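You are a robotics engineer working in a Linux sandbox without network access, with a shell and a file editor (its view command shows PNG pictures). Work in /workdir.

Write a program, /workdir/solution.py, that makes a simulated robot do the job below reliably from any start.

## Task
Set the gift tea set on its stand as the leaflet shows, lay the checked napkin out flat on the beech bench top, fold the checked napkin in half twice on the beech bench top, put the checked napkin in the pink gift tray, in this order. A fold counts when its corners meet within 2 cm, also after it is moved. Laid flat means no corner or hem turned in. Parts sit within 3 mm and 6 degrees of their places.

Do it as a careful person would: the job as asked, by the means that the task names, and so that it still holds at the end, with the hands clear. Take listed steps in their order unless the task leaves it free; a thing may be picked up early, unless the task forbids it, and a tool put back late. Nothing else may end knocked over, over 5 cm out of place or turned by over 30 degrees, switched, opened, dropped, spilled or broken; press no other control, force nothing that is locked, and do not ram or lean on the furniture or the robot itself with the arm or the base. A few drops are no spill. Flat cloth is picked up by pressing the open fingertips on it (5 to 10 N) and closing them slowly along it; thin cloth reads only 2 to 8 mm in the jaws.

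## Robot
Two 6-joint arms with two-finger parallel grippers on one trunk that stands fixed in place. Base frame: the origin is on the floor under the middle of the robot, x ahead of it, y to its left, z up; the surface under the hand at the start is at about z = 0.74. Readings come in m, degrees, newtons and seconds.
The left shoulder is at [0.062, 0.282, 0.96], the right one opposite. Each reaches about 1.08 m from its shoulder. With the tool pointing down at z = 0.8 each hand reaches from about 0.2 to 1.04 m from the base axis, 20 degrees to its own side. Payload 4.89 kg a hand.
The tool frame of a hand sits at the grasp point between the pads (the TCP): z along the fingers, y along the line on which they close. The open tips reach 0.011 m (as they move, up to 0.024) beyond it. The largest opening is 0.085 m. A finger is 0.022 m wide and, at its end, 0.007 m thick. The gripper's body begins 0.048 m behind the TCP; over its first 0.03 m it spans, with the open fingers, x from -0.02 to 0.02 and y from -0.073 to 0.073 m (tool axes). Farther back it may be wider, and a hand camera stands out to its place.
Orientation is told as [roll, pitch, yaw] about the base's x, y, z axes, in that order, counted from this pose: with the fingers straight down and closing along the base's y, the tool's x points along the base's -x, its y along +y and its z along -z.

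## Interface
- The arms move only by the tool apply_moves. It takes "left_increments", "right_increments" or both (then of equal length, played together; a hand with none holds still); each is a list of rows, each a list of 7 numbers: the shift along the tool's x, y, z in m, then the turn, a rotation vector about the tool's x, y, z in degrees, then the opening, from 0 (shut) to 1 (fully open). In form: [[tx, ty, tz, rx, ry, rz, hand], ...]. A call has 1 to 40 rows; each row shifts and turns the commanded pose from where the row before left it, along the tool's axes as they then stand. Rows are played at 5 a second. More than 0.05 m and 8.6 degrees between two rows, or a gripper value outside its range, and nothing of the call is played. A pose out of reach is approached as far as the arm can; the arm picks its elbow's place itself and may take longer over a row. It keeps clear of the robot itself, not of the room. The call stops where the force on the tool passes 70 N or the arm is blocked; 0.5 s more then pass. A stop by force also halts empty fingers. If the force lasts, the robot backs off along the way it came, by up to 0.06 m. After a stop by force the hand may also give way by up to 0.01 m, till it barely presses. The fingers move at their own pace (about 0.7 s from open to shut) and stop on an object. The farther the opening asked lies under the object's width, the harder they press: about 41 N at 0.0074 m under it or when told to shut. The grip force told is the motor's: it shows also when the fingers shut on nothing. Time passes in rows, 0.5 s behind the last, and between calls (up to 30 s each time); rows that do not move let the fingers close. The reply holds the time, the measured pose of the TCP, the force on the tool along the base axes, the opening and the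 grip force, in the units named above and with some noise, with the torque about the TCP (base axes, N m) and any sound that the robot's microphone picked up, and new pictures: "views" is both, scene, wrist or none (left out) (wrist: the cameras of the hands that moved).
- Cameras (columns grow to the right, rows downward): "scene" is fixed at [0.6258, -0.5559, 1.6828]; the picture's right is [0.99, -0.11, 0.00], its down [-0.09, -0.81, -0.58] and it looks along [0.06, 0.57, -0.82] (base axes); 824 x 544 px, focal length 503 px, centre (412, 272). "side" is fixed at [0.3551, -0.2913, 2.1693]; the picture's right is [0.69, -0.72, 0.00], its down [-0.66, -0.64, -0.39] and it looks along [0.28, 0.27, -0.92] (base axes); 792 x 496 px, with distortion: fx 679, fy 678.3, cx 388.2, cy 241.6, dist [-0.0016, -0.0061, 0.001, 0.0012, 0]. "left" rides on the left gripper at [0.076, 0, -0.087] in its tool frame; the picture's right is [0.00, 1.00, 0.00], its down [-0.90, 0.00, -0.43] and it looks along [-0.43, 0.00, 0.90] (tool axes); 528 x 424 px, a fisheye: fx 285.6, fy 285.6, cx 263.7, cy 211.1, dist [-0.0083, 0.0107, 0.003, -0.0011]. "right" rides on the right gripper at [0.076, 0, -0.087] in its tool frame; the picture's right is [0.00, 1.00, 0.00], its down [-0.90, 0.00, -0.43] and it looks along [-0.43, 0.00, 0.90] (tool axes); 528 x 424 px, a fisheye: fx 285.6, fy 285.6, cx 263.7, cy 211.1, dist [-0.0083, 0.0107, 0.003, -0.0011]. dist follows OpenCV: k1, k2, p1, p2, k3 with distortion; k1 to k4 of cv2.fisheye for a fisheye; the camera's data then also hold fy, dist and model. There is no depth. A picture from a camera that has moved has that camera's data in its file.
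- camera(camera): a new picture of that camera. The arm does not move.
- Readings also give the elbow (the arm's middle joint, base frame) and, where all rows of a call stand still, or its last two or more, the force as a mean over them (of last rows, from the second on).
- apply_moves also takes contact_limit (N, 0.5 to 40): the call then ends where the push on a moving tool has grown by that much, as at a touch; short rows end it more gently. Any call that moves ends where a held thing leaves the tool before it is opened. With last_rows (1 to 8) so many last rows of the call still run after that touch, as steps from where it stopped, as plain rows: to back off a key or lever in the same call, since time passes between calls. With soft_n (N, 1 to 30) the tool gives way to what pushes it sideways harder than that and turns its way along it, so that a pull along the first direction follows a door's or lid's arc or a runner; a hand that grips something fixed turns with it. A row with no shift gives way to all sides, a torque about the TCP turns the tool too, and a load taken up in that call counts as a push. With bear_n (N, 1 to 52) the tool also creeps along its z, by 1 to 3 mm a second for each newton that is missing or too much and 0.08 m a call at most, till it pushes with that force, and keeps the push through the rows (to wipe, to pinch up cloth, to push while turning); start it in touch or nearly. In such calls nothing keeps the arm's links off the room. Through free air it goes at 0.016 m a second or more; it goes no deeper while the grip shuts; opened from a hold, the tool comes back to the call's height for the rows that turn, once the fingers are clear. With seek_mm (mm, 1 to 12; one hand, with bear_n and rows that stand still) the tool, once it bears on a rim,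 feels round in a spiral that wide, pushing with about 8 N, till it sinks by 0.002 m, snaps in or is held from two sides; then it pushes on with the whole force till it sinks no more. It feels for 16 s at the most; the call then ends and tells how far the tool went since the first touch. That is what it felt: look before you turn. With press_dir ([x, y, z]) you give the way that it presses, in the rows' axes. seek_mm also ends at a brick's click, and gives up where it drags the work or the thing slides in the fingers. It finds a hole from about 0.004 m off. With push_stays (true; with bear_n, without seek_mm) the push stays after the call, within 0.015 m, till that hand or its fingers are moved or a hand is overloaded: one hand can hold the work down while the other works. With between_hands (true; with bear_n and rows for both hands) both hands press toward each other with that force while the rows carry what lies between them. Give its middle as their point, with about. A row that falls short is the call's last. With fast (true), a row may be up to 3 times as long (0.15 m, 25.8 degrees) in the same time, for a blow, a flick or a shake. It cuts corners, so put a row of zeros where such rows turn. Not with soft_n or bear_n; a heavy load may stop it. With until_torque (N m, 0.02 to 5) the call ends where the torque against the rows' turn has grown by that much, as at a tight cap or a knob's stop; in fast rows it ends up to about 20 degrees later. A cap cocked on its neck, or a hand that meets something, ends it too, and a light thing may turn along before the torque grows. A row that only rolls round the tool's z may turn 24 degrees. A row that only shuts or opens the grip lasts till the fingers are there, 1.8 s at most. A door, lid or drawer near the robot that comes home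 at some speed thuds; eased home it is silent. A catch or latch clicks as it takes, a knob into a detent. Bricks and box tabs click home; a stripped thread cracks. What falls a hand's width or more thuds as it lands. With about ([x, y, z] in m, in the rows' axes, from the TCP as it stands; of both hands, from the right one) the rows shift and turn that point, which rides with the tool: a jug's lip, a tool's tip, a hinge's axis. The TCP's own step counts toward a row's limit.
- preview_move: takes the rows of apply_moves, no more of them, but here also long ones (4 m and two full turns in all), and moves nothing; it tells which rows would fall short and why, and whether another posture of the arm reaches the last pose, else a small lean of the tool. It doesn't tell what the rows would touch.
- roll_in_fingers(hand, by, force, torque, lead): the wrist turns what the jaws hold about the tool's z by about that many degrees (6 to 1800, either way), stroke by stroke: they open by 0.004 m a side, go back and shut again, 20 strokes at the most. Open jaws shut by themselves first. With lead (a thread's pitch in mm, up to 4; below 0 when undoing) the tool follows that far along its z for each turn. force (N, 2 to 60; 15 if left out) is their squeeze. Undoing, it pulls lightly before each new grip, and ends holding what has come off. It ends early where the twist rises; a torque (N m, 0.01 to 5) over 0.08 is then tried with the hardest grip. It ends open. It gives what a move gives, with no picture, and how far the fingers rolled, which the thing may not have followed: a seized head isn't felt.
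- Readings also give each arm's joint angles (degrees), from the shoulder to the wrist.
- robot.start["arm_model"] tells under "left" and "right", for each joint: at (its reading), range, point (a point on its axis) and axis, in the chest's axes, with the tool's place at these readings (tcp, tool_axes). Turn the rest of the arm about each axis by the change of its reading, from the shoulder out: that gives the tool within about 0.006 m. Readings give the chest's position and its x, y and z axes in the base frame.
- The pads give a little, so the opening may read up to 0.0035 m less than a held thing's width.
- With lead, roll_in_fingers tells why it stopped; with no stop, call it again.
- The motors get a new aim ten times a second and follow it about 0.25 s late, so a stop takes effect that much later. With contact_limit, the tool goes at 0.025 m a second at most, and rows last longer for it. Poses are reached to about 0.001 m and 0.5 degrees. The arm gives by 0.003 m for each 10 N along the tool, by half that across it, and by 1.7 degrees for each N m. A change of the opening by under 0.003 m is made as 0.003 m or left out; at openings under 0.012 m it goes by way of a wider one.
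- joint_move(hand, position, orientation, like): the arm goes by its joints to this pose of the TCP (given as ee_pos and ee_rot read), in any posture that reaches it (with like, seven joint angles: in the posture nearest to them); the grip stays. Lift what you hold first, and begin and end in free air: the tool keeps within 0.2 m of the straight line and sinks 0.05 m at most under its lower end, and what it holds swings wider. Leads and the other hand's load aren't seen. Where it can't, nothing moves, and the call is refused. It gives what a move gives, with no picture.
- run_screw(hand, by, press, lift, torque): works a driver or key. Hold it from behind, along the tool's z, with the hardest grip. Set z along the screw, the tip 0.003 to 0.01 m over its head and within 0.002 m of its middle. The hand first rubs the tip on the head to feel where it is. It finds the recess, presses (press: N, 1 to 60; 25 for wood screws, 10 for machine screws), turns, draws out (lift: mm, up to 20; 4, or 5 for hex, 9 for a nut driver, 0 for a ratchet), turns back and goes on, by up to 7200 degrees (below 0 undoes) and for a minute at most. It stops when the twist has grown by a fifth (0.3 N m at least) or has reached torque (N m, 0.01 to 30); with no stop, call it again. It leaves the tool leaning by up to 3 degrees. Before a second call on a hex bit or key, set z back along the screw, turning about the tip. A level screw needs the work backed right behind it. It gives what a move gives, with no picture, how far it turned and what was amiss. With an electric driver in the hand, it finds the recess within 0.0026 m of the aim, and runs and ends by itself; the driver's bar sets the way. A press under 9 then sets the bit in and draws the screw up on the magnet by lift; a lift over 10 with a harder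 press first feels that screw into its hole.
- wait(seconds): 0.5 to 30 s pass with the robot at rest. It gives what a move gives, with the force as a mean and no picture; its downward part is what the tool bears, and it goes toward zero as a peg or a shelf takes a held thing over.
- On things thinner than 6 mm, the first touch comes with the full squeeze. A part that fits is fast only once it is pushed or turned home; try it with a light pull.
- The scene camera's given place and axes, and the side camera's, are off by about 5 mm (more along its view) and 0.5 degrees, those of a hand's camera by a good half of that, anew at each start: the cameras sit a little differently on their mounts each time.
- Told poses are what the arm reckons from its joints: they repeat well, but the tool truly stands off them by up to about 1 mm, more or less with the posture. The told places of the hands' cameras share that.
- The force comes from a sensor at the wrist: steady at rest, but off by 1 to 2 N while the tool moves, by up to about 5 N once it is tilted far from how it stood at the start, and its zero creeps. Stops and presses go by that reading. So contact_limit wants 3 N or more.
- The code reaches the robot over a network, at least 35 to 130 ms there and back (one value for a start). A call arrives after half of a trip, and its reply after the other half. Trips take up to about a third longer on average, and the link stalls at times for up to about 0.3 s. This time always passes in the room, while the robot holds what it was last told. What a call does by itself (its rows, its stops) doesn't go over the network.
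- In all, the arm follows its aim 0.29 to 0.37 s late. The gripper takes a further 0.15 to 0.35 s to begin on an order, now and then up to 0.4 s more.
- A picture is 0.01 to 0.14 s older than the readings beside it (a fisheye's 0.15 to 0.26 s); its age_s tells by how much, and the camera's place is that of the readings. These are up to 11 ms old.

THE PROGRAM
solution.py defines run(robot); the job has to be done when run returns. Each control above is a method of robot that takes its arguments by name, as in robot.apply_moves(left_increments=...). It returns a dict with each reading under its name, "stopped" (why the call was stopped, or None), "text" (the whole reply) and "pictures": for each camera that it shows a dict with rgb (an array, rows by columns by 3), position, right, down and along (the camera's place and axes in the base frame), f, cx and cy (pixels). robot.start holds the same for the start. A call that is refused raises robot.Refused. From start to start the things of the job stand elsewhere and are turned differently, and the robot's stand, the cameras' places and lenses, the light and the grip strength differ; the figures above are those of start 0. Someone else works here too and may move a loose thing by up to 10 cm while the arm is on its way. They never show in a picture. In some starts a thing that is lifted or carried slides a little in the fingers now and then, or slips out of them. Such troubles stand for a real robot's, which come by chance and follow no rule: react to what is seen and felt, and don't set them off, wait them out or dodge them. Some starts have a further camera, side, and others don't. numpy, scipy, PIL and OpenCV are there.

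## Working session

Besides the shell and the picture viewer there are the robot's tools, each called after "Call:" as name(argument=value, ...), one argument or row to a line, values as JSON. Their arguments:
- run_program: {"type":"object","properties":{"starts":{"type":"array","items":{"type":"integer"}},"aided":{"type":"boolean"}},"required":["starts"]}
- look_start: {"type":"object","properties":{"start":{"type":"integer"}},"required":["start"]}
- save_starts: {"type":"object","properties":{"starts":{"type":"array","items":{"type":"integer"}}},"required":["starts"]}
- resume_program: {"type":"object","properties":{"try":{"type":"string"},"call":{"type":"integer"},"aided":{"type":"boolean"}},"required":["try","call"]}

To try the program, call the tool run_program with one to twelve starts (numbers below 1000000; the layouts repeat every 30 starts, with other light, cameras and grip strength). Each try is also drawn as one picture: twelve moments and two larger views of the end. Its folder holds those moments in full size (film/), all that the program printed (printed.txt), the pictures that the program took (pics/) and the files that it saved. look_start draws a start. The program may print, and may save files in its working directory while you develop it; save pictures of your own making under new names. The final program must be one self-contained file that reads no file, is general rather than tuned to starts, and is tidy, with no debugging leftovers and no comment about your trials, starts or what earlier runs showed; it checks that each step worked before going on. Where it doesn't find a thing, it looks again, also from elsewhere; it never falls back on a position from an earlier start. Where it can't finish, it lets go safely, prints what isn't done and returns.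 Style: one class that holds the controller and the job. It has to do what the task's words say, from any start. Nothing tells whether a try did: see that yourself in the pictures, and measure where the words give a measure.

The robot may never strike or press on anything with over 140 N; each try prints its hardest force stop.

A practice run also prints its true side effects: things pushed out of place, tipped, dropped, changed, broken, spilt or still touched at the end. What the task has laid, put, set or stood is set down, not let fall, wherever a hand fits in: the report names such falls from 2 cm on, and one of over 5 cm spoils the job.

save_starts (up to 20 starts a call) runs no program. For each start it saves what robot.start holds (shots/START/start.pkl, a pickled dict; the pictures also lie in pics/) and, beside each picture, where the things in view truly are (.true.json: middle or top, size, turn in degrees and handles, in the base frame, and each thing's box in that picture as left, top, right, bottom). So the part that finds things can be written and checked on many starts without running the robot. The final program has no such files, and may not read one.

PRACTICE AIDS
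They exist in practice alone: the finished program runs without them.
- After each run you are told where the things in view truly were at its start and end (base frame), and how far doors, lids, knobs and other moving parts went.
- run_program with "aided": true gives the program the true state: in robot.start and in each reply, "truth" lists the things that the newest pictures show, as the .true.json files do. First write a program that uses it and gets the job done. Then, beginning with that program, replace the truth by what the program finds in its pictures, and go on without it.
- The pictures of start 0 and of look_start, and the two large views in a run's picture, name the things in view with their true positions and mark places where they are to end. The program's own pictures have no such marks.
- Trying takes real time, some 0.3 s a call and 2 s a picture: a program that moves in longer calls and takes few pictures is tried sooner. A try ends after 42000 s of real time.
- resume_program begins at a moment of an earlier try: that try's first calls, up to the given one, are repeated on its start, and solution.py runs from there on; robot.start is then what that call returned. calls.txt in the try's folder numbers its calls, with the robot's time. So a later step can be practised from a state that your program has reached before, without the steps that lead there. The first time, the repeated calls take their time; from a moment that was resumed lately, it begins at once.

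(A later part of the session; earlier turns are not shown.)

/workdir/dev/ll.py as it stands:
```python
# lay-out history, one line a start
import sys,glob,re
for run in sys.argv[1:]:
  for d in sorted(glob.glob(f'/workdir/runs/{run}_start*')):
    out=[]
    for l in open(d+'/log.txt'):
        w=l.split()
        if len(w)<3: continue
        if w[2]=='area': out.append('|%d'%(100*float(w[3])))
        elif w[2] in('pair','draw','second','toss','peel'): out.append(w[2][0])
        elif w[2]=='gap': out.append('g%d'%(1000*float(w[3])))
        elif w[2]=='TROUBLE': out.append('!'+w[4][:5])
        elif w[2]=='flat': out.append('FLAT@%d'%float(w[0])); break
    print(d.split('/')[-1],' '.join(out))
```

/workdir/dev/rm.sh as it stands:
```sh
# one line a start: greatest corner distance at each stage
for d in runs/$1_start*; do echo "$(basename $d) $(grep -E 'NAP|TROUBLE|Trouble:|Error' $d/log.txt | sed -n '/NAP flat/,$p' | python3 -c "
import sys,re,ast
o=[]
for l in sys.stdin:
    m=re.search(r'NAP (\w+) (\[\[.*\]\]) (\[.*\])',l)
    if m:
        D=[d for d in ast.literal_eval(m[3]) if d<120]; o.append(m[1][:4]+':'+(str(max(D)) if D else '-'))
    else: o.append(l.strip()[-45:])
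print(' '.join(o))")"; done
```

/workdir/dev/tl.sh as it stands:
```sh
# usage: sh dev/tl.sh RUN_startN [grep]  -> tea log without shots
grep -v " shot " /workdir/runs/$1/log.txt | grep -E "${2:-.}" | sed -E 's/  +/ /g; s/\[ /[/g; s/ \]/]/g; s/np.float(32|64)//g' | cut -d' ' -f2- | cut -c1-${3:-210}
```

Call:
run_program(
  starts=[1,3,4,6,8,10,11,14,16,17,18,20],
  aided=true,
)

```text
start 1: the program ran to its end; ended at 308 s after 134 calls; force stops 0; side effects: ts tray was pushed out of place; picture: runs/052_start1/film.png
truly, at the start (base frame, m): tea set stand middle [0.547, 0.293, 0.747], turned 83.0 degrees; gift teapot middle [0.774, 0.363, 0.777], turned 89.0 degrees; coiled teapot lid middle [0.743, 0.205, 0.759], turned -92.0 degrees; gift teacup middle [0.796, 0.253, 0.757], turned 79.0 degrees; gift teacup middle [0.678, 0.289, 0.764], turned -92.0 degrees; gift teacup middle [0.758, 0.142, 0.764], turned -68.0 degrees; gift teacup middle [0.674, 0.173, 0.764], turned -92.0 degrees; checked napkin middle [0.656, -0.067, 0.753], its own corners [[0.593, -0.111, 0.744], [0.735, -0.103, 0.742], [0.752, -0.059, 0.741], [0.538, 0.009, 0.741]], 37% lying open; beech bench top top [0.83, 0.145, 0.74], turned -90.0 degrees; tray top [0.632, -0.305, 0.744], turned -58.0 degrees; pink gift tray middle [0.632, -0.305, 0.751], turned -58.0 degrees
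truly, at the end (base frame, m): tea set stand middle [0.547, 0.293, 0.747], turned 83.0 degrees; gift teapot middle [0.774, 0.363, 0.777], turned 89.0 degrees; coiled teapot lid middle [0.743, 0.205, 0.759], turned -92.0 degrees; gift teacup middle [0.796, 0.253, 0.757], turned 79.0 degrees; gift teacup middle [0.678, 0.289, 0.764], turned -92.0 degrees; gift teacup middle [0.758, 0.142, 0.764], turned -68.0 degrees; gift teacup middle [0.674, 0.173, 0.764], turned -92.0 degrees; checked napkin middle [0.572, -0.097, 0.743], its own corners [[0.514, -0.244, 0.743], [0.523, -0.24, 0.742], [0.5, 0.038, 0.746], [0.499, 0.036, 0.741]], 49% lying open; beech bench top top [0.83, 0.145, 0.74], turned -90.0 degrees; tray top [1.006, -0.346, 0.744], turned -90.0 degrees; board of tea things middle [0.713, 0.258, 0.746], turned -92.0 degrees
Trouble('no free way for the arm')

start 3: the program ran to its end; ended at 333 s after 140 calls; force stops 0; side effects: ts tray was pushed out of place; picture: runs/052_start3/film.png
truly, at the start (base frame, m): tea set stand middle [0.435, 0.298, 0.747], turned -100.0 degrees; gift teapot middle [0.568, 0.258, 0.777], turned 143.0 degrees; coiled teapot lid middle [0.67, 0.167, 0.752], turned -143.0 degrees; gift teacup middle [0.584, 0.383, 0.764], turned -90.0 degrees; gift teacup middle [0.584, 0.325, 0.764], turned -90.0 degrees; gift teacup middle [0.679, 0.24, 0.764], turned -71.0 degrees; gift teacup middle [0.556, 0.166, 0.756], turned -141.0 degrees; checked napkin middle [0.624, 0.056, 0.756], its own corners [[0.549, 0.047, 0.741], [0.661, -0.007, 0.741], [0.733, 0.07, 0.741], [0.557, 0.153, 0.741]], 28% lying open; beech bench top top [0.73, 0.195, 0.74], turned -90.0 degrees; tray top [0.536, -0.187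, 0.744], turned -66.0 degrees; board of tea things middle [0.62, 0.295, 0.746], turned -90.0 degrees; pink gift tray middle [0.536, -0.187, 0.751], turned -66.0 degrees; tea set leaflet middle [0.948, 0.191, 0.873], turned -86.0 degrees
truly, at the end (base frame, m): tea set stand middle [0.435, 0.298, 0.747], turned -100.0 degrees; gift teapot middle [0.568, 0.258, 0.777], turned 143.0 degrees; coiled teapot lid middle [0.67, 0.167, 0.752], turned -143.0 degrees; gift teacup middle [0.584, 0.383, 0.764], turned -90.0 degrees; gift teacup middle [0.584, 0.325, 0.764], turned -90.0 degrees; gift teacup middle [0.679, 0.24, 0.764], turned -71.0 degrees; gift teacup middle [0.556, 0.166, 0.756], turned -141.0 degrees; checked napkin middle [0.606, 0.038, 0.743], its own corners [[0.673, 0.092, 0.744], [0.672, 0.092, 0.743], [0.682, 0.103, 0.752], [0.673, 0.108, 0.758]], 26% lying open; beech bench top top [0.73, 0.195, 0.74], turned -90.0 degrees; tray top [0.904, -0.293, 0.744], turned -90.0 degrees; board of tea things middle [0.62, 0.295, 0.746], turned -90.0 degrees; tea set leaflet middle [0.948, 0.191, 0.873], turned -86.0 degrees; pink gift tray middle [0.904, -0.293, 0.751], turned -90.0 degrees
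Trouble('a move was stopped: stopped in row 3 (left hand): the held thing left the tool; the commanded pose is now the measured one')

start 4: the program ran to its end; ended at 426 s after 187 calls; force stops 0; side effects: none; picture: runs/052_start4/film.png
truly, at the start (base frame, m): tea set stand middle [0.485, 0.252, 0.747], turned 118.0 degrees; gift teapot middle [0.679, 0.384, 0.777], turned 57.0 degrees; coiled teapot lid middle [0.776, 0.316, 0.748], turned 115.0 degrees; gift teacup middle [0.593, 0.487, 0.752], turned -177.0 degrees; gift teacup middle [0.706, 0.474, 0.756], turned 44.0 degrees; gift teacup middle [0.62, 0.27, 0.764], turned -12.0 degrees; gift teacup middle [0.766, 0.24, 0.752], turned 98.0 degrees; checked napkin middle [0.71, 0.069, 0.756], its own corners [[0.611, 0.043, 0.744], [0.758, 0.027, 0.744], [0.8, 0.046, 0.741], [0.634, 0.165, 0.741]], 32% lying open; beech bench top top [0.78, 0.245, 0.74], turned -90.0 degrees; tray top [0.562, -0.121, 0.744], turned -101.0 degrees; pink gift tray middle [0.562, -0.121, 0.751], turned -101.0 degrees; board of tea things middle [0.67, 0.345, 0.746], turned -90.0 degrees; tea set leaflet middle [0.989, 0.289, 0.873], turned -100.0 degrees
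truly, at the end (base frame, m): tea set stand middle [0.485, 0.252, 0.747], turned 118.0 degrees; gift teapot middle [0.679, 0.384, 0.777], turned 57.0 degrees; coiled teapot lid middle [0.776, 0.316, 0.748], turned 115.0 degrees; gift teacup middle [0.593, 0.487, 0.752], turned -177.0 degrees; gift teacup middle [0.706, 0.474, 0.756], turned 44.0 degrees; gift teacup middle [0.62, 0.27, 0.764], turned -12.0 degrees; gift teacup middle [0.766, 0.24, 0.752], turned 98.0 degrees; checked napkin middle [0.566, -0.125, 0.748], its own corners [[0.647, -0.068, 0.756], [0.611, -0.119, 0.762], [0.654, -0.089, 0.745], [0.646, -0.09, 0.751]], 26% lying open; beech bench top top [0.78, 0.245, 0.74], turned -90.0 degrees; tray top [0.562, -0.119, 0.744], turned -101.0 degrees; board of tea things middle [0.67, 0.345, 0.746], turned -90.0 degrees; pink gift tray middle [0.562, -0.119, 0.751], turned -101.0 degrees

start 6: the program ran to its end; ended at 408 s after 185 calls; force stops 0; side effects: none; picture: runs/052_start6/film.png
truly, at the start (base frame, m): tea set stand middle [0.449, 0.228, 0.747], turned -83.0 degrees; gift teapot middle [0.669, 0.306, 0.777], turned 25.0 degrees; coiled teapot lid middle [0.652, 0.243, 0.759], turned -90.0 degrees; gift teacup middle [0.679, 0.387, 0.764], turned 22.0 degrees; gift teacup middle [0.612, 0.398, 0.764], turned 37.0 degrees; gift teacup middle [0.584, 0.267, 0.764], turned -90.0 degrees; gift teacup middle [0.676, 0.182, 0.764], turned 152.0 degrees; checked napkin middle [0.623, 0.036, 0.759], its own corners [[0.548, 0.037, 0.741], [0.649, -0.01, 0.748], [0.777, 0.048, 0.741], [0.561, 0.136, 0.741]], 32% lying open; beech bench top top [0.73, 0.195, 0.74], turned -90.0 degrees; tray top [0.484, -0.244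, 0.744], turned -76.0 degrees; pink gift tray middle [0.484, -0.244, 0.751], turned -76.0 degrees; board of tea things middle [0.62, 0.295, 0.746], turned -90.0 degrees
truly, at the end (base frame, m): tea set stand middle [0.449, 0.228, 0.747], turned -83.0 degrees; gift teapot middle [0.669, 0.306, 0.777], turned 25.0 degrees; coiled teapot lid middle [0.652, 0.243, 0.759], turned -90.0 degrees; gift teacup middle [0.679, 0.387, 0.764], turned 22.0 degrees; gift teacup middle [0.612, 0.398, 0.764], turned 37.0 degrees; gift teacup middle [0.584, 0.267, 0.764], turned -90.0 degrees; gift teacup middle [0.676, 0.182, 0.764], turned 152.0 degrees; checked napkin middle [0.493, -0.247, 0.747], its own corners [[0.544, -0.18, 0.753], [0.556, -0.17, 0.75], [0.553, -0.172, 0.754], [0.544, -0.169, 0.751]], 27% lying open; beech bench top top [0.73, 0.195, 0.74], turned -90.0 degrees; tray top [0.484, -0.243, 0.744], turned -77.0 degrees; pink gift tray middle [0.484, -0.243, 0.751], turned -77.0 degrees; board of tea things middle [0.62, 0.295, 0.746], turned -90.0 degrees

start 8: the program ran to its end; ended at 584 s after 246 calls; force stops 0; side effects: ts tray was pushed out of place; picture: runs/052_start8/film.png
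truly, at the start (base frame, m): tea set stand middle [0.513, 0.282, 0.747], turned -96.0 degrees; gift teapot middle [0.724, 0.485, 0.757], turned -6.0 degrees; coiled teapot lid middle [0.702, 0.293, 0.759], turned -90.0 degrees; gift teacup middle [0.716, 0.381, 0.764], turned 172.0 degrees; gift teacup middle [0.733, 0.2, 0.752], turned 6.0 degrees; gift teacup middle [0.634, 0.317, 0.764], turned -90.0 degrees; gift teacup middle [0.606, 0.456, 0.764], turned -9.0 degrees; checked napkin middle [0.615, 0.037, 0.76], its own corners [[0.546, 0.025, 0.741], [0.652, -0.023, 0.763], [0.72, 0.058, 0.741], [0.566, 0.134, 0.741]], 24% lying open; beech bench top top [0.78, 0.245, 0.74], turned -90.0 degrees; tray top [0.541, -0.208, 0.744], turned -109.0 degrees; pink gift tray middle [0.541, -0.208, 0.751], turned -109.0 degrees; board of tea things middle [0.67, 0.345, 0.746], turned -90.0 degrees
truly, at the end (base frame, m): tea set stand middle [0.513, 0.282, 0.747], turned -96.0 degrees; gift teapot middle [0.724, 0.485, 0.757], turned -6.0 degrees; coiled teapot lid middle [0.702, 0.293, 0.759], turned -90.0 degrees; gift teacup middle [0.716, 0.381, 0.764], turned 172.0 degrees; gift teacup middle [0.733, 0.2, 0.752], turned 6.0 degrees; gift teacup middle [0.634, 0.317, 0.764], turned -90.0 degrees; gift teacup middle [0.606, 0.456, 0.764], turned -9.0 degrees; checked napkin middle [0.593, -0.053, 0.741], its own corners [[0.736, -0.193, 0.746], [0.457, -0.19, 0.744], [0.449, 0.088, 0.745], [0.73, 0.084, 0.746]], 99% lying open; beech bench top top [0.78, 0.245, 0.74], turned -90.0 degrees; tray top [0.955, -0.245, 0.744], turned -90.0 degrees
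Trouble('the napkin could not be laid flat')

start 10: the program ran to its end; ended at 362 s after 160 calls; force stops 0; side effects: ts tray was pushed out of place; picture: runs/052_start10/film.png
truly, at the start (base frame, m): tea set stand middle [0.451, 0.258, 0.747], turned -87.0 degrees; gift teapot middle [0.583, 0.314, 0.777], turned -1.0 degrees; coiled teapot lid middle [0.655, 0.184, 0.759], turned -87.0 degrees; gift teacup middle [0.667, 0.13, 0.764], turned 126.0 degrees; gift teacup middle [0.654, 0.352, 0.764], turned 75.0 degrees; gift teacup middle [0.539, 0.202, 0.757], turned -61.0 degrees; gift teacup middle [0.722, 0.238, 0.752], turned 105.0 degrees; checked napkin middle [0.605, -0.021, 0.757], its own corners [[0.552, -0.023, 0.742], [0.643, -0.092, 0.742], [0.718, -0.012, 0.741], [0.515, 0.076, 0.741]], 33% lying open; beech bench top top [0.73, 0.145, 0.74], turned -90.0 degrees; tray top [0.493, -0.258, 0.744], turned -90.0 degrees; board of tea things middle [0.62, 0.234, 0.746], turned -87.0 degrees; pink gift tray middle [0.493, -0.258, 0.751], turned -90.0 degrees; tea set leaflet middle [0.958, 0.188, 0.873], turned -75.0 degrees
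truly, at the end (base frame, m): tea set stand middle [0.451, 0.258, 0.747], turned -87.0 degrees; gift teapot middle [0.583, 0.314, 0.777], turned -1.0 degrees; coiled teapot lid middle [0.655, 0.184, 0.759], turned -87.0 degrees; gift teacup middle [0.667, 0.13, 0.764], turned 126.0 degrees; gift teacup middle [0.654, 0.352, 0.764], turned 75.0 degrees; gift teacup middle [0.539, 0.202, 0.757], turned -61.0 degrees; gift teacup middle [0.722, 0.238, 0.752], turned 105.0 degrees; checked napkin middle [0.595, -0.044, 0.746], its own corners [[0.657, 0.035, 0.741], [0.566, -0.141, 0.741], [0.668, -0.011, 0.749], [0.66, 0.036, 0.743]], 28% lying open; beech bench top top [0.73, 0.145, 0.74], turned -90.0 degrees; tray top [0.904, -0.346, 0.744], turned -90.0 degrees; board of tea things middle [0.62, 0.234, 0.746], turned -87.0 degrees; tea set leaflet middle [0.958, 0.188, 0.873], turned -75.0 degrees; pink gift tray middle [0.904, -0.346, 0.751], turned -90.0 degrees
Trouble('a move was stopped: stopped in row 3 (right hand): the held thing left the tool; the commanded pose is now the measured one')

start 11: the program ran to its end; ended at 440 s after 191 calls; force stops 0; side effects: ts tray was pushed out of place; picture: runs/052_start11/film.png
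truly, at the start (base frame, m): tea set stand middle [0.547, 0.324, 0.747], turned 89.0 degrees; gift teapot middle [0.771, 0.421, 0.777], turned 100.0 degrees; coiled teapot lid middle [0.752, 0.293, 0.759], turned -90.0 degrees; gift teacup middle [0.721, 0.472, 0.756], turned 45.0 degrees; gift teacup middle [0.748, 0.247, 0.764], turned 176.0 degrees; gift teacup middle [0.651, 0.456, 0.764], turned 143.0 degrees; gift teacup middle [0.684, 0.259, 0.764], turned -90.0 degrees; checked napkin middle [0.725, 0.069, 0.757], its own corners [[0.648, 0.063, 0.742], [0.753, 0.003, 0.742], [0.857, 0.048, 0.741], [0.661, 0.177, 0.741]], 31% lying open; beech bench top top [0.83, 0.245, 0.74], turned -90.0 degrees; tray top [0.624, -0.191, 0.744], turned -121.0 degrees; pink gift tray middle [0.624, -0.191, 0.751], turned -121.0 degrees; board of tea things middle [0.72, 0.345, 0.746], turned -90.0 degrees
truly, at the end (base frame, m): tea set stand middle [0.547, 0.324, 0.747], turned 89.0 degrees; gift teapot middle [0.771, 0.421, 0.777], turned 100.0 degrees; coiled teapot lid middle [0.752, 0.293, 0.759], turned -90.0 degrees; gift teacup middle [0.721, 0.472, 0.756], turned 45.0 degrees; gift teacup middle [0.748, 0.247, 0.764], turned 176.0 degrees; gift teacup middle [0.651, 0.456, 0.764], turned 143.0 degrees; gift teacup middle [0.684, 0.259, 0.764], turned -90.0 degrees; checked napkin middle [0.579, 0.107, 0.743], its own corners [[0.516, 0.165, 0.741], [0.513, 0.169, 0.744], [0.518, 0.193, 0.751], [0.532, 0.18, 0.756]], 27% lying open; beech bench top top [0.83, 0.245, 0.74], turned -90.0 degrees; tray top [1.003, -0.246, 0.744], turned -90.0 degrees; board of tea things middle [0.72, 0.345, 0.746], turned -90.0 degrees
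Trouble('a move was stopped: stopped in row 4 (left hand): the held thing left the tool; the commanded pose is now the measured one')

start 14: the program ran to its end; ended at 328 s after 145 calls; force stops 0; side effects: ts tray was pushed out of place; picture: runs/052_start14/film.png
truly, at the start (base frame, m): tea set stand middle [0.451, 0.361, 0.747], turned -94.0 degrees; gift teapot middle [0.616, 0.373, 0.777], turned -64.0 degrees; coiled teapot lid middle [0.652, 0.293, 0.759], turned -90.0 degrees; gift teacup middle [0.558, 0.474, 0.756], turned 46.0 degrees; gift teacup middle [0.672, 0.244, 0.764], turned 33.0 degrees; gift teacup middle [0.538, 0.298, 0.758], turned -44.0 degrees; gift teacup middle [0.638, 0.474, 0.756], turned 50.0 degrees; checked napkin middle [0.566, 0.039, 0.757], its own corners [[0.507, 0.049, 0.741], [0.598, 0.01, 0.743], [0.658, 0.002, 0.741], [0.49, 0.145, 0.741]], 32% lying open; beech bench top top [0.73, 0.245, 0.74], turned -90.0 degrees; tray top [0.541, -0.222, 0.744], turned -89.0 degrees; pink gift tray middle [0.541, -0.222, 0.751], turned -89.0 degrees; board of tea things middle [0.62, 0.345, 0.746], turned -90.0 degrees
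truly, at the end (base frame, m): tea set stand middle [0.451, 0.361, 0.747], turned -94.0 degrees; gift teapot middle [0.616, 0.373, 0.777], turned -64.0 degrees; coiled teapot lid middle [0.652, 0.293, 0.759], turned -90.0 degrees; gift teacup middle [0.558, 0.474, 0.756], turned 46.0 degrees; gift teacup middle [0.672, 0.244, 0.764], turned 33.0 degrees; gift teacup middle [0.538, 0.298, 0.758], turned -44.0 degrees; gift teacup middle [0.638, 0.474, 0.756], turned 50.0 degrees; checked napkin middle [0.624, 0.084, 0.743], its own corners [[0.69, 0.148, 0.742], [0.684, 0.141, 0.748], [0.689, 0.153, 0.748], [0.689, 0.148, 0.759]], 26% lying open; beech bench top top [0.73, 0.245, 0.74], turned -90.0 degrees; tray top [0.901, -0.245, 0.744], turned -90.0 degrees; board of tea things middle [0.62, 0.345, 0.746], turned -90.0 degrees; tea set leaflet middle [0.969, 0.266, 0.873], turned -87.0 degrees
Trouble('a move was stopped: stopped in row 4 (left hand): the held thing left the tool; the commanded pose is now the measured one')

start 16: the program ran to its end; ended at 778 s after 345 calls; force stops 0; side effects: none; picture: runs/052_start16/film.png
truly, at the start (base frame, m): tea set stand middle [0.399, 0.324, 0.747], turned -88.0 degrees; gift teapot middle [0.614, 0.462, 0.777], turned 117.0 degrees; coiled teapot lid middle [0.602, 0.293, 0.759], turned -90.0 degrees; gift teacup middle [0.584, 0.338, 0.764], turned -24.0 degrees; gift teacup middle [0.622, 0.202, 0.752], turned 9.0 degrees; gift teacup middle [0.488, 0.369, 0.758], turned -50.0 degrees; gift teacup middle [0.486, 0.228, 0.756], turned 150.0 degrees; checked napkin middle [0.603, 0.081, 0.758], its own corners [[0.526, 0.101, 0.747], [0.627, 0.052, 0.747], [0.699, 0.033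, 0.741], [0.562, 0.191, 0.741]], 28% lying open; beech bench top top [0.68, 0.245, 0.74], turned -90.0 degrees; tray top [0.458, -0.135, 0.744], turned -114.0 degrees; board of tea things middle [0.57, 0.345, 0.746], turned -90.0 degrees; tea set leaflet middle [0.849, 0.24, 0.873], turned -79.0 degrees; pink gift tray middle [0.458, -0.135, 0.751], turned -114.0 degrees
truly, at the end (base frame, m): tea set stand middle [0.399, 0.324, 0.747], turned -88.0 degrees; gift teapot middle [0.614, 0.462, 0.777], turned 117.0 degrees; coiled teapot lid middle [0.602, 0.293, 0.759], turned -90.0 degrees; gift teacup middle [0.584, 0.338, 0.764], turned -24.0 degrees; gift teacup middle [0.622, 0.202, 0.752], turned 9.0 degrees; gift teacup middle [0.488, 0.369, 0.758], turned -50.0 degrees; gift teacup middle [0.486, 0.228, 0.756], turned 150.0 degrees; checked napkin middle [0.467, -0.156, 0.748], its own corners [[0.551, -0.156, 0.747], [0.55, -0.156, 0.746], [0.569, -0.149, 0.759], [0.567, -0.149, 0.745]], 27% lying open; beech bench top top [0.68, 0.245, 0.74], turned -90.0 degrees; tray top [0.46, -0.136, 0.744], turned -113.0 degrees; board of tea things middle [0.57, 0.345, 0.746], turned -90.0 degrees; pink gift tray middle [0.46, -0.136, 0.751], turned -113.0 degrees

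start 17: the program ran to its end; ended at 308 s after 129 calls; force stops 0; side effects: ts tray was pushed out of place; picture: runs/052_start17/film.png
truly, at the start (base frame, m): tea set stand middle [0.534, 0.408, 0.747], turned 62.0 degrees; gift teapot middle [0.779, 0.473, 0.777], turned -133.0 degrees; coiled teapot lid middle [0.752, 0.343, 0.759], turned -90.0 degrees; gift teacup middle [0.78, 0.287, 0.764], turned 13.0 degrees; gift teacup middle [0.724, 0.392, 0.764], turned -140.0 degrees; gift teacup middle [0.667, 0.483, 0.764], turned 175.0 degrees; gift teacup middle [0.685, 0.25, 0.752], turned 8.0 degrees; checked napkin middle [0.722, 0.061, 0.757], its own corners [[0.654, 0.036, 0.741], [0.774, 0.036, 0.741], [0.825, 0.091, 0.745], [0.631, 0.138, 0.741]], 28% lying open; beech bench top top [0.83, 0.295, 0.74], turned -90.0 degrees; tray top [0.594, -0.17, 0.744], turned -84.0 degrees; pink gift tray middle [0.594, -0.17, 0.751], turned -84.0 degrees; board of tea things middle [0.72, 0.395, 0.746], turned -90.0 degrees
truly, at the end (base frame, m): tea set stand middle [0.534, 0.408, 0.747], turned 62.0 degrees; gift teapot middle [0.779, 0.473, 0.777], turned -133.0 degrees; coiled teapot lid middle [0.752, 0.343, 0.759], turned -90.0 degrees; gift teacup middle [0.78, 0.287, 0.764], turned 13.0 degrees; gift teacup middle [0.724, 0.392, 0.764], turned -140.0 degrees; gift teacup middle [0.667, 0.483, 0.764], turned 175.0 degrees; gift teacup middle [0.685, 0.25, 0.752], turned 8.0 degrees; checked napkin middle [0.576, 0.062, 0.744], its own corners [[0.523, 0.132, 0.743], [0.519, 0.128, 0.743], [0.509, 0.054, 0.745], [0.521, 0.094, 0.753]], 25% lying open; beech bench top top [0.83, 0.295, 0.74], turned -90.0 degrees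; tray top [1.003, -0.196, 0.744], turned -90.0 degrees; board of tea things middle [0.72, 0.395, 0.746], turned -90.0 degrees
Trouble('a move was stopped: stopped in row 4 (left hand): the held thing left the tool; the commanded pose is now the measured one')

start 18: the program ran to its end; ended at 477 s after 217 calls; force stops 0; side effects: none; picture: runs/052_start18/film.png
truly, at the start (base frame, m): tea set stand middle [0.493, 0.326, 0.747], turned -82.0 degrees; gift teapot middle [0.702, 0.278, 0.777], turned -90.0 degrees; coiled teapot lid middle [0.702, 0.193, 0.759], turned -90.0 degrees; gift teacup middle [0.621, 0.348, 0.764], turned -49.0 degrees; gift teacup middle [0.634, 0.275, 0.764], turned -90.0 degrees; gift teacup middle [0.767, 0.34, 0.753], turned 87.0 degrees; gift teacup middle [0.606, 0.174, 0.764], turned -117.0 degrees; checked napkin middle [0.615, -0.024, 0.757], its own corners [[0.556, -0.03, 0.742], [0.649, -0.085, 0.741], [0.736, -0.026, 0.741], [0.523, 0.063, 0.741]], 34% lying open; beech bench top top [0.78, 0.145, 0.74], turned -90.0 degrees; tray top [0.563, -0.322, 0.744], turned -87.0 degrees; board of tea things middle [0.67, 0.245, 0.746], turned -90.0 degrees; pink gift tray middle [0.563, -0.322, 0.751], turned -87.0 degrees; tea set leaflet middle [0.95, 0.21, 0.873], turned -96.0 degrees
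truly, at the end (base frame, m): tea set stand middle [0.493, 0.326, 0.747], turned -82.0 degrees; gift teapot middle [0.702, 0.278, 0.777], turned -90.0 degrees; coiled teapot lid middle [0.702, 0.193, 0.759], turned -90.0 degrees; gift teacup middle [0.621, 0.348, 0.764], turned -49.0 degrees; gift teacup middle [0.634, 0.275, 0.764], turned -90.0 degrees; gift teacup middle [0.767, 0.34, 0.753], turned 87.0 degrees; gift teacup middle [0.606, 0.174, 0.764], turned -117.0 degrees; checked napkin middle [0.547, -0.323, 0.749], its own corners [[0.603, -0.251, 0.746], [0.62, -0.295, 0.754], [0.564, -0.283, 0.749], [0.586, -0.253, 0.746]], 23% lying open; beech bench top top [0.78, 0.145, 0.74], turned -90.0 degrees; tray top [0.563, -0.322, 0.744], turned -87.0 degrees; pink gift tray middle [0.563, -0.322, 0.751], turned -87.0 degrees; board of tea things middle [0.67, 0.245, 0.746], turned -90.0 degrees

start 20: the program ran to its end; ended at 320 s after 146 calls; force stops 0; side effects: ts tray was pushed out of place; picture: runs/052_start20/film.png
truly, at the start (base frame, m): tea set stand middle [0.458, 0.328, 0.747], turned -87.0 degrees; gift teapot middle [0.738, 0.288, 0.76], turned 87.0 degrees; coiled teapot lid middle [0.663, 0.191, 0.759], turned -86.0 degrees; gift teacup middle [0.614, 0.327, 0.764], turned 114.0 degrees; gift teacup middle [0.562, 0.287, 0.764], turned -66.0 degrees; gift teacup middle [0.614, 0.201, 0.764], turned 175.0 degrees; gift teacup middle [0.572, 0.124, 0.764], turned 140.0 degrees; checked napkin middle [0.558, -0.032, 0.757], its own corners [[0.489, -0.031, 0.741], [0.582, -0.063, 0.746], [0.638, -0.058, 0.741], [0.493, 0.08, 0.741]], 29% lying open; beech bench top top [0.73, 0.145, 0.74], turned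 -90.0 degrees; tray top [0.558, -0.318, 0.744], turned -87.0 degrees; board of tea things middle [0.627, 0.24, 0.746], turned -86.0 degrees; pink gift tray middle [0.558, -0.318, 0.751], turned -87.0 degrees; tea set leaflet middle [0.908, 0.074, 0.873], turned -105.0 degrees
truly, at the end (base frame, m): tea set stand middle [0.458, 0.328, 0.747], turned -87.0 degrees; gift teapot middle [0.738, 0.288, 0.76], turned 87.0 degrees; coiled teapot lid middle [0.663, 0.191, 0.759], turned -86.0 degrees; gift teacup middle [0.614, 0.327, 0.764], turned 114.0 degrees; gift teacup middle [0.562, 0.287, 0.764], turned -66.0 degrees; gift teacup middle [0.614, 0.201, 0.764], turned 175.0 degrees; gift teacup middle [0.572, 0.124, 0.764], turned 140.0 degrees; checked napkin middle [0.624, -0.018, 0.743], its own corners [[0.692, 0.044, 0.741], [0.686, 0.047, 0.755], [0.693, 0.048, 0.749], [0.69, 0.049, 0.741]], 26% lying open; beech bench top top [0.73, 0.145, 0.74], turned -90.0 degrees; tea set leaflet middle [0.908, 0.074, 0.873], turned -105.0 degrees; board of tea things middle [0.627, 0.24, 0.746], turned -86.0 degrees; pink gift tray middle [0.906, -0.345, 0.751], turned -90.0 degrees
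Trouble('a move was stopped: stopped in row 4 (right hand): the held thing left the tool; the commanded pose is now the measured one')
```

```bash
cd /workdir; python3 dev/ll.py 052; sh dev/rm.sh 052
```

```text
052_start1 |35 d s g269 |57 p g262 |95 |96 |95 FLAT@240
052_start10 |31 d s g259 |94 |94 |94 |94 p g270 |94 |95 FLAT@248
052_start11 |30 d s g245 !move |94 |94 p !pinch |94 |94 p g246 |94 |96 |97 FLAT@311
052_start14 |31 d !pinch |31 d s g270 |54 p g262 |96 |96 FLAT@216
052_start16 |27 d s !move |23 d s g228 |49 d s g270 |57 d s g254 |95 |94 p g270 |95 |96 |96 |96 p g262 |95 |96 FLAT@551
052_start17 |26 d s g194 |77 p g254 |95 |96 FLAT@203
052_start18 |32 d s g265 |94 |94 |94 |94 p g254 |95 |95 FLAT@261
052_start20 |29 d s g246 |95 |95 p g270 |96 |96 FLAT@221
052_start3 |26 d s g238 |79 p g254 |95 |96 FLAT@197
052_start4 |30 d !pinch |31 d s g230 |89 p g262 |96 |95 FLAT@211
052_start6 |31 d s g270 |50 p g254 |96 |96 FLAT@195
052_start8 |22 d s !move |33 d s g270 |47 d s g262 |93 p g254 |94 |96 |95 |95 p g262 |94 |94 p g246 |94 |95 !left
052_start1 flat:- rele:14 sett:10 befo:10 ")<run_path>.Trouble: no free way for the arm
052_start10 flat:- rele:10 sett:9 befo:9 rele:74 l; the commanded pose is now the measured one
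052_start11 flat:- rele:10 sett:8 befo:8 rele:67 smoo:53 smoo:81 l; the commanded pose is now the measured one
052_start14 flat:- rele:18 sett:13 befo:13 rele:57 smoo:45 l; the commanded pose is now the measured one
052_start16 flat:- rele:17 sett:10 befo:10 rele:68 smoo:15 smoo:19 smoo:18 pinc:19 draw:25 load:25 end:24
052_start17 flat:- rele:22 sett:9 befo:9 rele:87 l; the commanded pose is now the measured one
052_start18 flat:- rele:14 sett:13 befo:13 rele:69 smoo:48 smoo:53 smoo:53 pinc:53 draw:57 load:56 end:57
052_start20 flat:- rele:8 sett:7 befo:7 rele:74 l; the commanded pose is now the measured one
052_start3 flat:- rele:20 sett:7 befo:7 rele:61 smoo:19 smoo:21 l; the commanded pose is now the measured one
052_start4 flat:- rele:28 sett:7 befo:7 rele:72 smoo:65 smoo:82 smoo:54 pinc:60 draw:61 load:62 end:63
052_start6 flat:- rele:15 sett:7 befo:7 rele:55 smoo:13 smoo:12 smoo:12 pinc:12 draw:16 load:15 end:16
052_start8 
```

```bash
cd /workdir && for n in 10 11 14 16 17 18 20 3 4 6; do echo "== $n $(grep -E 'second plan' runs/052_start$n/log.txt | tail -1 | cut -d' ' -f5-) $(grep -E ' pinched \{' runs/052_start$n/log.txt | sed -n '/left.*right/p' | tail -1 | cut -d' ' -f4-)"; grep -E "REL (before|released2|smoothed)" runs/052_start$n/log.txt | cut -d' ' -f4- | cut -c1-90; done; sh dev/tl.sh 052_start8 'area|TROUBLE' 150 | tail -10; grep -A12 Traceback runs/052_start1/log.txt | grep -E "line|Trouble" | cut -c1-100
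```

```text
== 10 45 [0, 30] {'left': 0.0096, 'right': 0.0019}
before -9,7,1 -287,7,3 -287,-1,1 -8,3,1 max 9 top 16
released2 -14,15,1 -187,106,1 -87,6,4 -14,13,1 max 74 top 43
== 11 20 [20, 10] {'left': 0.0032, 'right': 0.0032}
before -7,6,1 -5,5,4 -284,-1,1 -287,5,1 max 8 top 18
released2 -21,2,1 -18,1,4 -85,5,6 -82,6,6 max 67 top 23
smoothed 2,11,1 6,10,6 -21,2,5 -45,17,7 max 53 top 16
smoothed 15,8,1 19,5,4 43,9,12 -32,34,5 max 81 top 21
== 14 32 [20, 30] {'left': 0.0032, 'right': 0.0035}
before -6,6,3 -9,11,11 -286,-3,12 -285,3,1 max 13 top 15
released2 -13,2,3 -18,7,11 -59,1,15 -69,5,10 max 57 top 16
smoothed -7,-1,3 -14,5,8 -1,0,8 -3,1,48 max 45 top 48
== 16 20 [20, 10] {'left': 0.0024, 'right': 0.004}
before -8,5,10 -10,9,4 -285,-2,3 -288,7,2 max 10 top 13
released2 -8,11,8 -9,15,4 -75,1,13 -70,6,16 max 68 top 31
smoothed 6,13,6 5,18,5 3,4,10 3,7,2 max 15 top 19
smoothed 7,11,7 6,15,5 3,-2,10 4,2,1 max 19 top 22
smoothed 10,10,6 9,14,4 14,0,13 9,1,1 max 18 top 20
== 17 45 [20, 30] {'left': 0.0029, 'right': 0.0025}
before -8,7,4 -9,5,4 -288,6,1 -284,10,8 max 9 top 10
released2 -7,12,5 -9,10,5 -94,5,5 -88,12,14 max 87 top 23
== 18 45 [0, 30] {'left': 0.0029, 'right': 0.0024}
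before -6,7,3 -285,4,10 -286,15,5 -7,20,2 max 13 top 16
released2 -14,7,3 -80,9,17 -54,38,6 -14,21,2 max 69 top 35
smoothed 11,18,3 -20,4,9 -17,52,12 8,32,2 max 48 top 36
smoothed 16,8,3 -31,2,6 -7,47,10 16,23,2 max 53 top 30
smoothed 17,6,3 -20,-2,10 -3,47,9 18,21,2 max 53 top 29
== 20 45 [30, 0] {'left': 0.0025, 'right': 0.0032}
before -13,7,1 -294,15,1 -291,8,2 -9,8,1 max 7 top 15
released2 -14,10,1 -76,35,26 -62,8,23 -10,11,1 max 74 top 27
== 3 32 [30, 0] {'left': 0.0022, 'right': 0.003}
before -10,8,9 -10,7,4 -289,0,1 -295,4,1 max 7 top 11
released2 -19,6,12 -17,7,4 -69,-6,5 -78,0,5 max 61 top 19
smoothed -6,5,5 -5,6,4 -14,-6,14 -9,0,12 max 19 top 26
smoothed -3,3,4 -3,3,3 7,-5,11 11,4,18 max 21 top 22
== 4 45 [0, 30] {'left': 0.0032, 'right': 0.0029}
before -283,5,4 -287,11,5 -12,9,2 -10,14,2 max 7 top 18
released2 -72,2,9 -85,12,12 -14,5,2 -16,10,3 max 72 top 23
smoothed 8,1,23 -53,19,13 0,8,1 -4,13,2 max 65 top 29
smoothed 23,-5,4 -55,17,12 3,2,1 0,8,2 max 82 top 27
smoothed 26,-8,2 -19,13,17 5,1,1 2,7,2 max 54 top 28
== 6 32 [0, 30] {'left': 0.0036, 'right': 0.0029}
before -285,4,3 -7,8,4 -7,7,10 -288,5,9 max 7 top 14
released2 -68,6,17 -14,1,6 -15,1,13 -61,10,20 max 55 top 20
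smoothed 5,10,9 0,1,2 0,1,7 5,6,5 max 13 top 15
smoothed 5,11,9 0,4,1 2,3,6 6,8,5 max 12 top 15
smoothed 5,9,9 0,2,1 1,1,6 6,6,5 max 12 top 14
#119 area 0.933 (([0.0025, 0.0081, 0.0029, 0.0152]), 0.0047, ([0.2947, 0.2938, 0.2888, 0.2818]))
#142 area 0.946 (([0.0053, 0.0174, 0.0047, 0.0209]), 0.0013, ([0.2848, 0.2925, 0.2965, 0.2939]))
#157 area 0.963 (([0.0102, 0.014 , 0.0038, 0.0101]), 0.0033, ([0.2877, 0.2935, 0.2987, 0.2977]))
#164 area 0.956 (([0.0102, 0.0172, 0.0038, 0.0067]), 0.0018, ([0.2884, 0.295 , 0.2944, 0.2946]))
#170 area 0.951 (([0.0109, 0.0185, 0.0034, 0.007]), 0.002, ([0.2873, 0.2928, 0.2946, 0.2954]))
#195 area 0.947 (([0.0073, 0.0156, 0.0051, 0.0194]), 0.0017, ([0.2892, 0.2943, 0.2927, 0.2925]))
#210 area 0.946 (([0.0119, 0.0165, 0.0054, 0.0223]), 0.0019, ([0.2918, 0.2951, 0.2917, 0.2938]))
#231 area 0.949 (([0.0225, 0.0091, 0.0143, 0.0016]), 0.0051, ([0.2933, 0.2957, 0.2919, 0.2929]))
#245 area 0.955 (([0.0123, 0.0088, 0.0148, 0.0096]), 0.0031, ([0.2922, 0.2959, 0.2937, 0.2943]))
#246 TROUBLE the left hand fell short of its place None t joints allow a turn about the tool's z of: [170.0, -180.0]chest position: [0.0, 0.0, 0.96]ch
308.0 #134 Traceback (most recent call last):  File "solution.py", line 1835, in run    try: main(j)
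```

```bash
cd /workdir && cat dev/t_scene.py; ls runs/052_start4/pics | tail -32 | grep png | tr '\n' ' '
```

```text
# crops of the scene pictures taken by nap(): usage t_scene.py LABELS(comma) RUN...
exec(open('/workdir/dev/off.py').read())
import re
ims=[]; labels=sys.argv[1].split(',')
for run in sys.argv[2:]:
    L=[l for l in open(f'/workdir/runs/{run}/log.txt').read().split('\n') if ' NAP ' in l]
    F=sorted(glob.glob(f'/workdir/runs/{run}/pics/*_scene.png'),key=lambda f:int(f.split('/')[-1].split('_')[0]))[-len(L):]
    for lab in labels:
        i=[k for k,l in enumerate(L) if 'NAP '+lab in l][0 if lab in('pinched',) else -1]
        C=np.array(eval(re.search(r'\[\[.*\]\]',L[i]).group(0)))/1000+[0,0,0.74]; c=json.load(open(F[i][:-3]+'json'))
        A=np.array([c['right'],c['down'],c['along']]); pr=lambda p:(lambda q:q[:2]/q[2]*c['f']+[c['cx'],c['cy']])(A@(p-c['position']))
        m=C.mean(0)+([-0.06,0,0] if lab=='pinched' else [0,0,0.04]); u=pr(m); im=cv2.imread(F[i])[...,::-1]; r=62; s=4
        im=cv2.resize(cv2.getRectSubPix(np.ascontiguousarray(im),(2*r,2*r),(float(u[0]),float(u[1]))),None,fx=s,fy=s,interpolation=cv2.INTER_CUBIC)
        for k,o in enumerate(C): cv2.circle(im,tuple(((pr(o)-u+r)*s).astype(int).tolist()),3,[(255,0,0),(255,255,0),(0,255,0),(255,0,255)][k],-1)
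        cv2.putText(im,run[-7:]+' '+lab,(3,15),0,0.5,(255,255,255)); ims.append(im)
save('sc',ims,3)
168_scene.png 174_scene.png 176_right.png 178_right.png 180_right.png 189_right.png 191_right.png 194_right.png 198_scene.png 200_scene.png 203_scene.png 205_right.png 207_right.png 209_right.png 218_right.png 220_scene.png 
```

```bash
cd /workdir && sed -i 's/r=62; s=4/r=52; s=3.6/; s/save(.sc.,ims,3)/save("sc",ims,4)/; s/+(\[-0.06,0,0\] if lab==.pinched. else \[0,0,0.04\])//' dev/t_scene.py && python3 dev/t_scene.py released2 052_start{10,11,14,16,17,18,20,3,4,6}
```

```text
(no output)
```

View /workdir/v/sc.png

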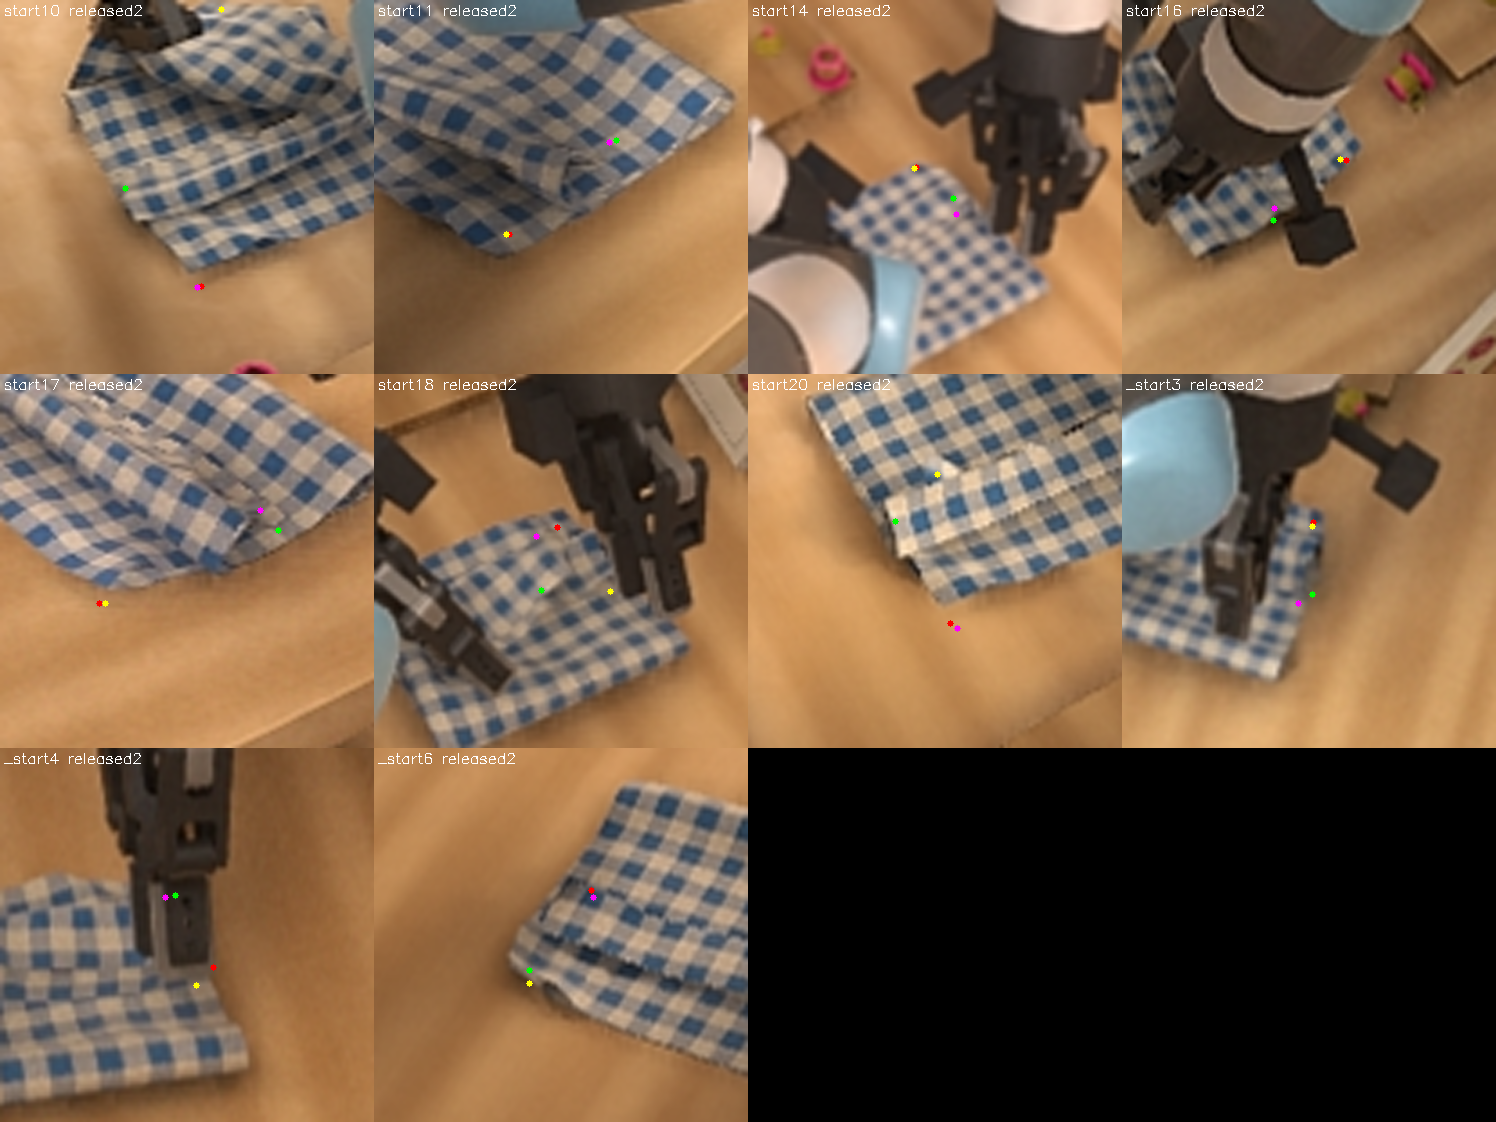

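```bash
cd /workdir && wc -l dev/x[1-4].py dev/xx.py dev/e*.py | tr '\n' ' '; grep -n -i "tilt\|lean" dev/x[1-4].py dev/xx.py dev/f_cloth_arcfold.txt | grep -v "def viewpoint" | cut -c1-190 | head -30; ls runs | sed 's/_start.*//' | uniq -c | awk '{printf "%s:%s ",$2,$1}'
```

```text
   25 dev/x1.py    33 dev/x2.py    18 dev/x3.py    33 dev/x4.py    34 dev/xx.py    14 dev/e1.py    14 dev/e10.py    22 dev/e11.py    26 dev/e2.py    11 dev/e3.py    14 dev/e4.py    18 dev/e5.py    35 dev/e6.py    30 dev/e7.py    17 dev/e8.py    25 dev/e9.py   369 total dev/x1.py:6:def trial(j,corner,inward,outer,inner,lean=0,force=7,still=1.0,rows=4):
dev/x1.py:9:        axes=tool(side*np.cross(UP,inward),-inward,lean); down=j.touching(level(corner+(outer+half)*inward,BENCH+0.004),axes,op)
dev/x1.py:12:    j.log('TRIAL',hand,outer,inner,lean,force,still)
dev/x2.py:1:def ridge(j,P,k,insets,opening=0.044,force=7,endlean=0,way=1,shift=0,path=((0.5,0.3,0),(0.2,0.8,0),(-0.45,1.2,0),(-0.45,1.1,0),(-0.1,0.92,0.2),(0.25,0.72,0.4),(0.6,0.42,0.7),(0.9
dev/x2.py:12:        st=[{h:j.touching(level(S[h]+(d-0.5)*L*ahead*(z<9),BENCH+0.008+z*L),turn(np.cross(UP,ahead),endlean*t)@A[h]) for h in hs}
dev/x2.py:24:    if endlean>15: j.let_go(st[-1],{h:(p+0.08*UP,A) for h,(p,A) in st[-1].items()})
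dev/f_cloth_arcfold.txt:29:                picture = self.look(hands, target, distance if attempt == 0 else 0.34, tilts=(5, 18, 30, 42))
dev/f_cloth_arcfold.txt:142:    def pinch_ways(self, hand, spot, leans=(0, 20, -20)):
dev/f_cloth_arcfold.txt:145:        ways = [tool(side, side, lean) for lean in leans for side in sides]
dev/f_cloth_arcfold.txt:178:        """Stations by which leaning hands lift the upper finger off the cloth and draw the lower one out from under it."""
dev/f_cloth_arcfold.txt:209:        hang_bearing, hang_lean, diagonal, lean = style
dev/f_cloth_arcfold.txt:216:                            hang_lean + share * (lean - hang_lean))
dev/f_cloth_arcfold.txt:326:        for hand, side, lean in itertools.product(SIDE, (1, -1), (0, 20, -20)):
dev/f_cloth_arcfold.txt:327:            axes = tool(side * np.cross(UP, inward), np.cross(UP, inward), lean)
dev/f_cloth_arcfold.txt:331:                ways.append((self.effort(hand, poses[0]) + 5 * abs(lean), hand, poses))
dev/f_cloth_arcfold.txt:399:        """Costs and poses of a hand that leans out over the target corner with that finger (1 or -1) below."""
dev/f_cloth_arcfold.txt:401:        ways = [(2 * (45 - lean) + abs(tilt), self.touching(point, turn(out, tilt) @ tool(outer * np.cross(UP, out), out, lean)))
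dev/f_cloth_arcfold.txt:402:                for lean in (45, 32, 20) for tilt in (0, 15, -15, 30, -30)]
003:1 004:1 005:1 006:1 007:2 008:2 009:1 010:1 011:1 012:4 013:1 014:1 015:1 016:1 017:1 018:1 019:1 020:1 021:10 022:6 023:1 024:1 025:1 026:4 027:6 028:8 029:1 030:1 031:1 032:1 033:1 034:1 035:1 036:1 037:1 038:1 039:8 040:1 041:4 042:10 043:10 044:9 045:12 046:12 047:1 048:1 049:1 050:1 051:1 052:12 
```

```bash
cd /workdir && cat dev/x1.py dev/xl.sh; grep -l TRIAL runs/*/log.txt | while read f; do echo $f; grep -E "TRIAL|LIFT|lift|pinch" $f | cut -d' ' -f3- | cut -c1-150 | head -14; done
```

```text
def tips(j,label,corner,inward):
    j.note(j.robot.camera(camera='scene')); nap=j.seen_truth.get('checked napkin')
    if nap:
        C=np.array(nap[0]['own_corners']); s=np.cross(UP,inward)
        j.log('TIPS',label,[(k,round(1000*(o-corner)@inward),round(1000*(o-corner)@s),round(1000*o[2]-740)) for k,o in enumerate(C) if np.linalg.norm(level(o-corner))<0.12],[j.width(h) for h in SIDE])
def trial(j,corner,inward,outer,inner,lean=0,force=7,still=1.0,rows=4):
    half=(inner-outer)/2; op=2*half/JAWS; ways=[]
    for hand,side in itertools.product(SIDE,(1,-1)):
        axes=tool(side*np.cross(UP,inward),-inward,lean); down=j.touching(level(corner+(outer+half)*inward,BENCH+0.004),axes,op)
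        if reach(hand,*down) and j.clear({hand:down}): ways.append((j.effort(hand,down),hand,down))
    _,hand,down=min(ways,key=lambda w:w[0]); j.park(OTHER[hand])
    j.log('TRIAL',hand,outer,inner,lean,force,still)
    j.travel({hand:(down[0]+0.03*UP,down[1])},op,BENCH+0.05); tips(j,'before',corner,inward)
    j.go(hand,j.to(*down,rows=3)); j.go(hand,j.to(rows=5),bear_n=force,push_stays=True); tips(j,'pressed',corner,inward)
    for g in (op*0.62,0.12):
        d=(j.opening[hand]-g)*JAWS/2*still
        j.go(hand,j.to(j.pose(hand)[0]+d*inward,opening=g,rows=rows//2),j.to(opening=0 if g==0.12 else g),bear_n=force,push_stays=g>0.12); tips(j,'closing',corner,inward)
    j.go(hand,j.to(j.pose(hand)[0]+0.04*UP+0.02*inward,rows=3)); tips(j,'lifted',corner,inward)
    j.go(hand,j.to(j.pose(hand)[0]-0.036*UP-0.02*inward,rows=3),j.to(opening=0.4),j.to(rows=3),j.to(j.pose(hand)[0]+0.02*UP))
def doubles(j):
    v=j.see_napkin(); P=j.quadrangle(v)['points']; C=np.array(j.truth['checked napkin'][0]['own_corners'])
    return P,[i for i in range(4) if np.linalg.norm(C-P[i],axis=1).min()<0.04]
def main(j):
    j.tag='cloth'; P,D=doubles(j)
    for i,args in zip(D,VARIANTS): trial(j,P[i],j.corner_of(P,i)['inward'],**args)
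grep -hE "NAP|pinched" $(ls -d /workdir/runs/* | tail -1)/log.txt | cut -d' ' -f3- | cut -c1-200
runs/029_start22/log.txt
TRIAL right -0.006 0.036 0 7 1.0
TIPS lifted [(2, 53, 13, 48), (3, 52, -10, 38)] [0.0848, 0.002]
TRIAL left -0.006 0.036 6 7 1.0
TIPS lifted [(0, 19, -12, 5), (1, 51, -12, 42)] [0.0017, 0.034]
```

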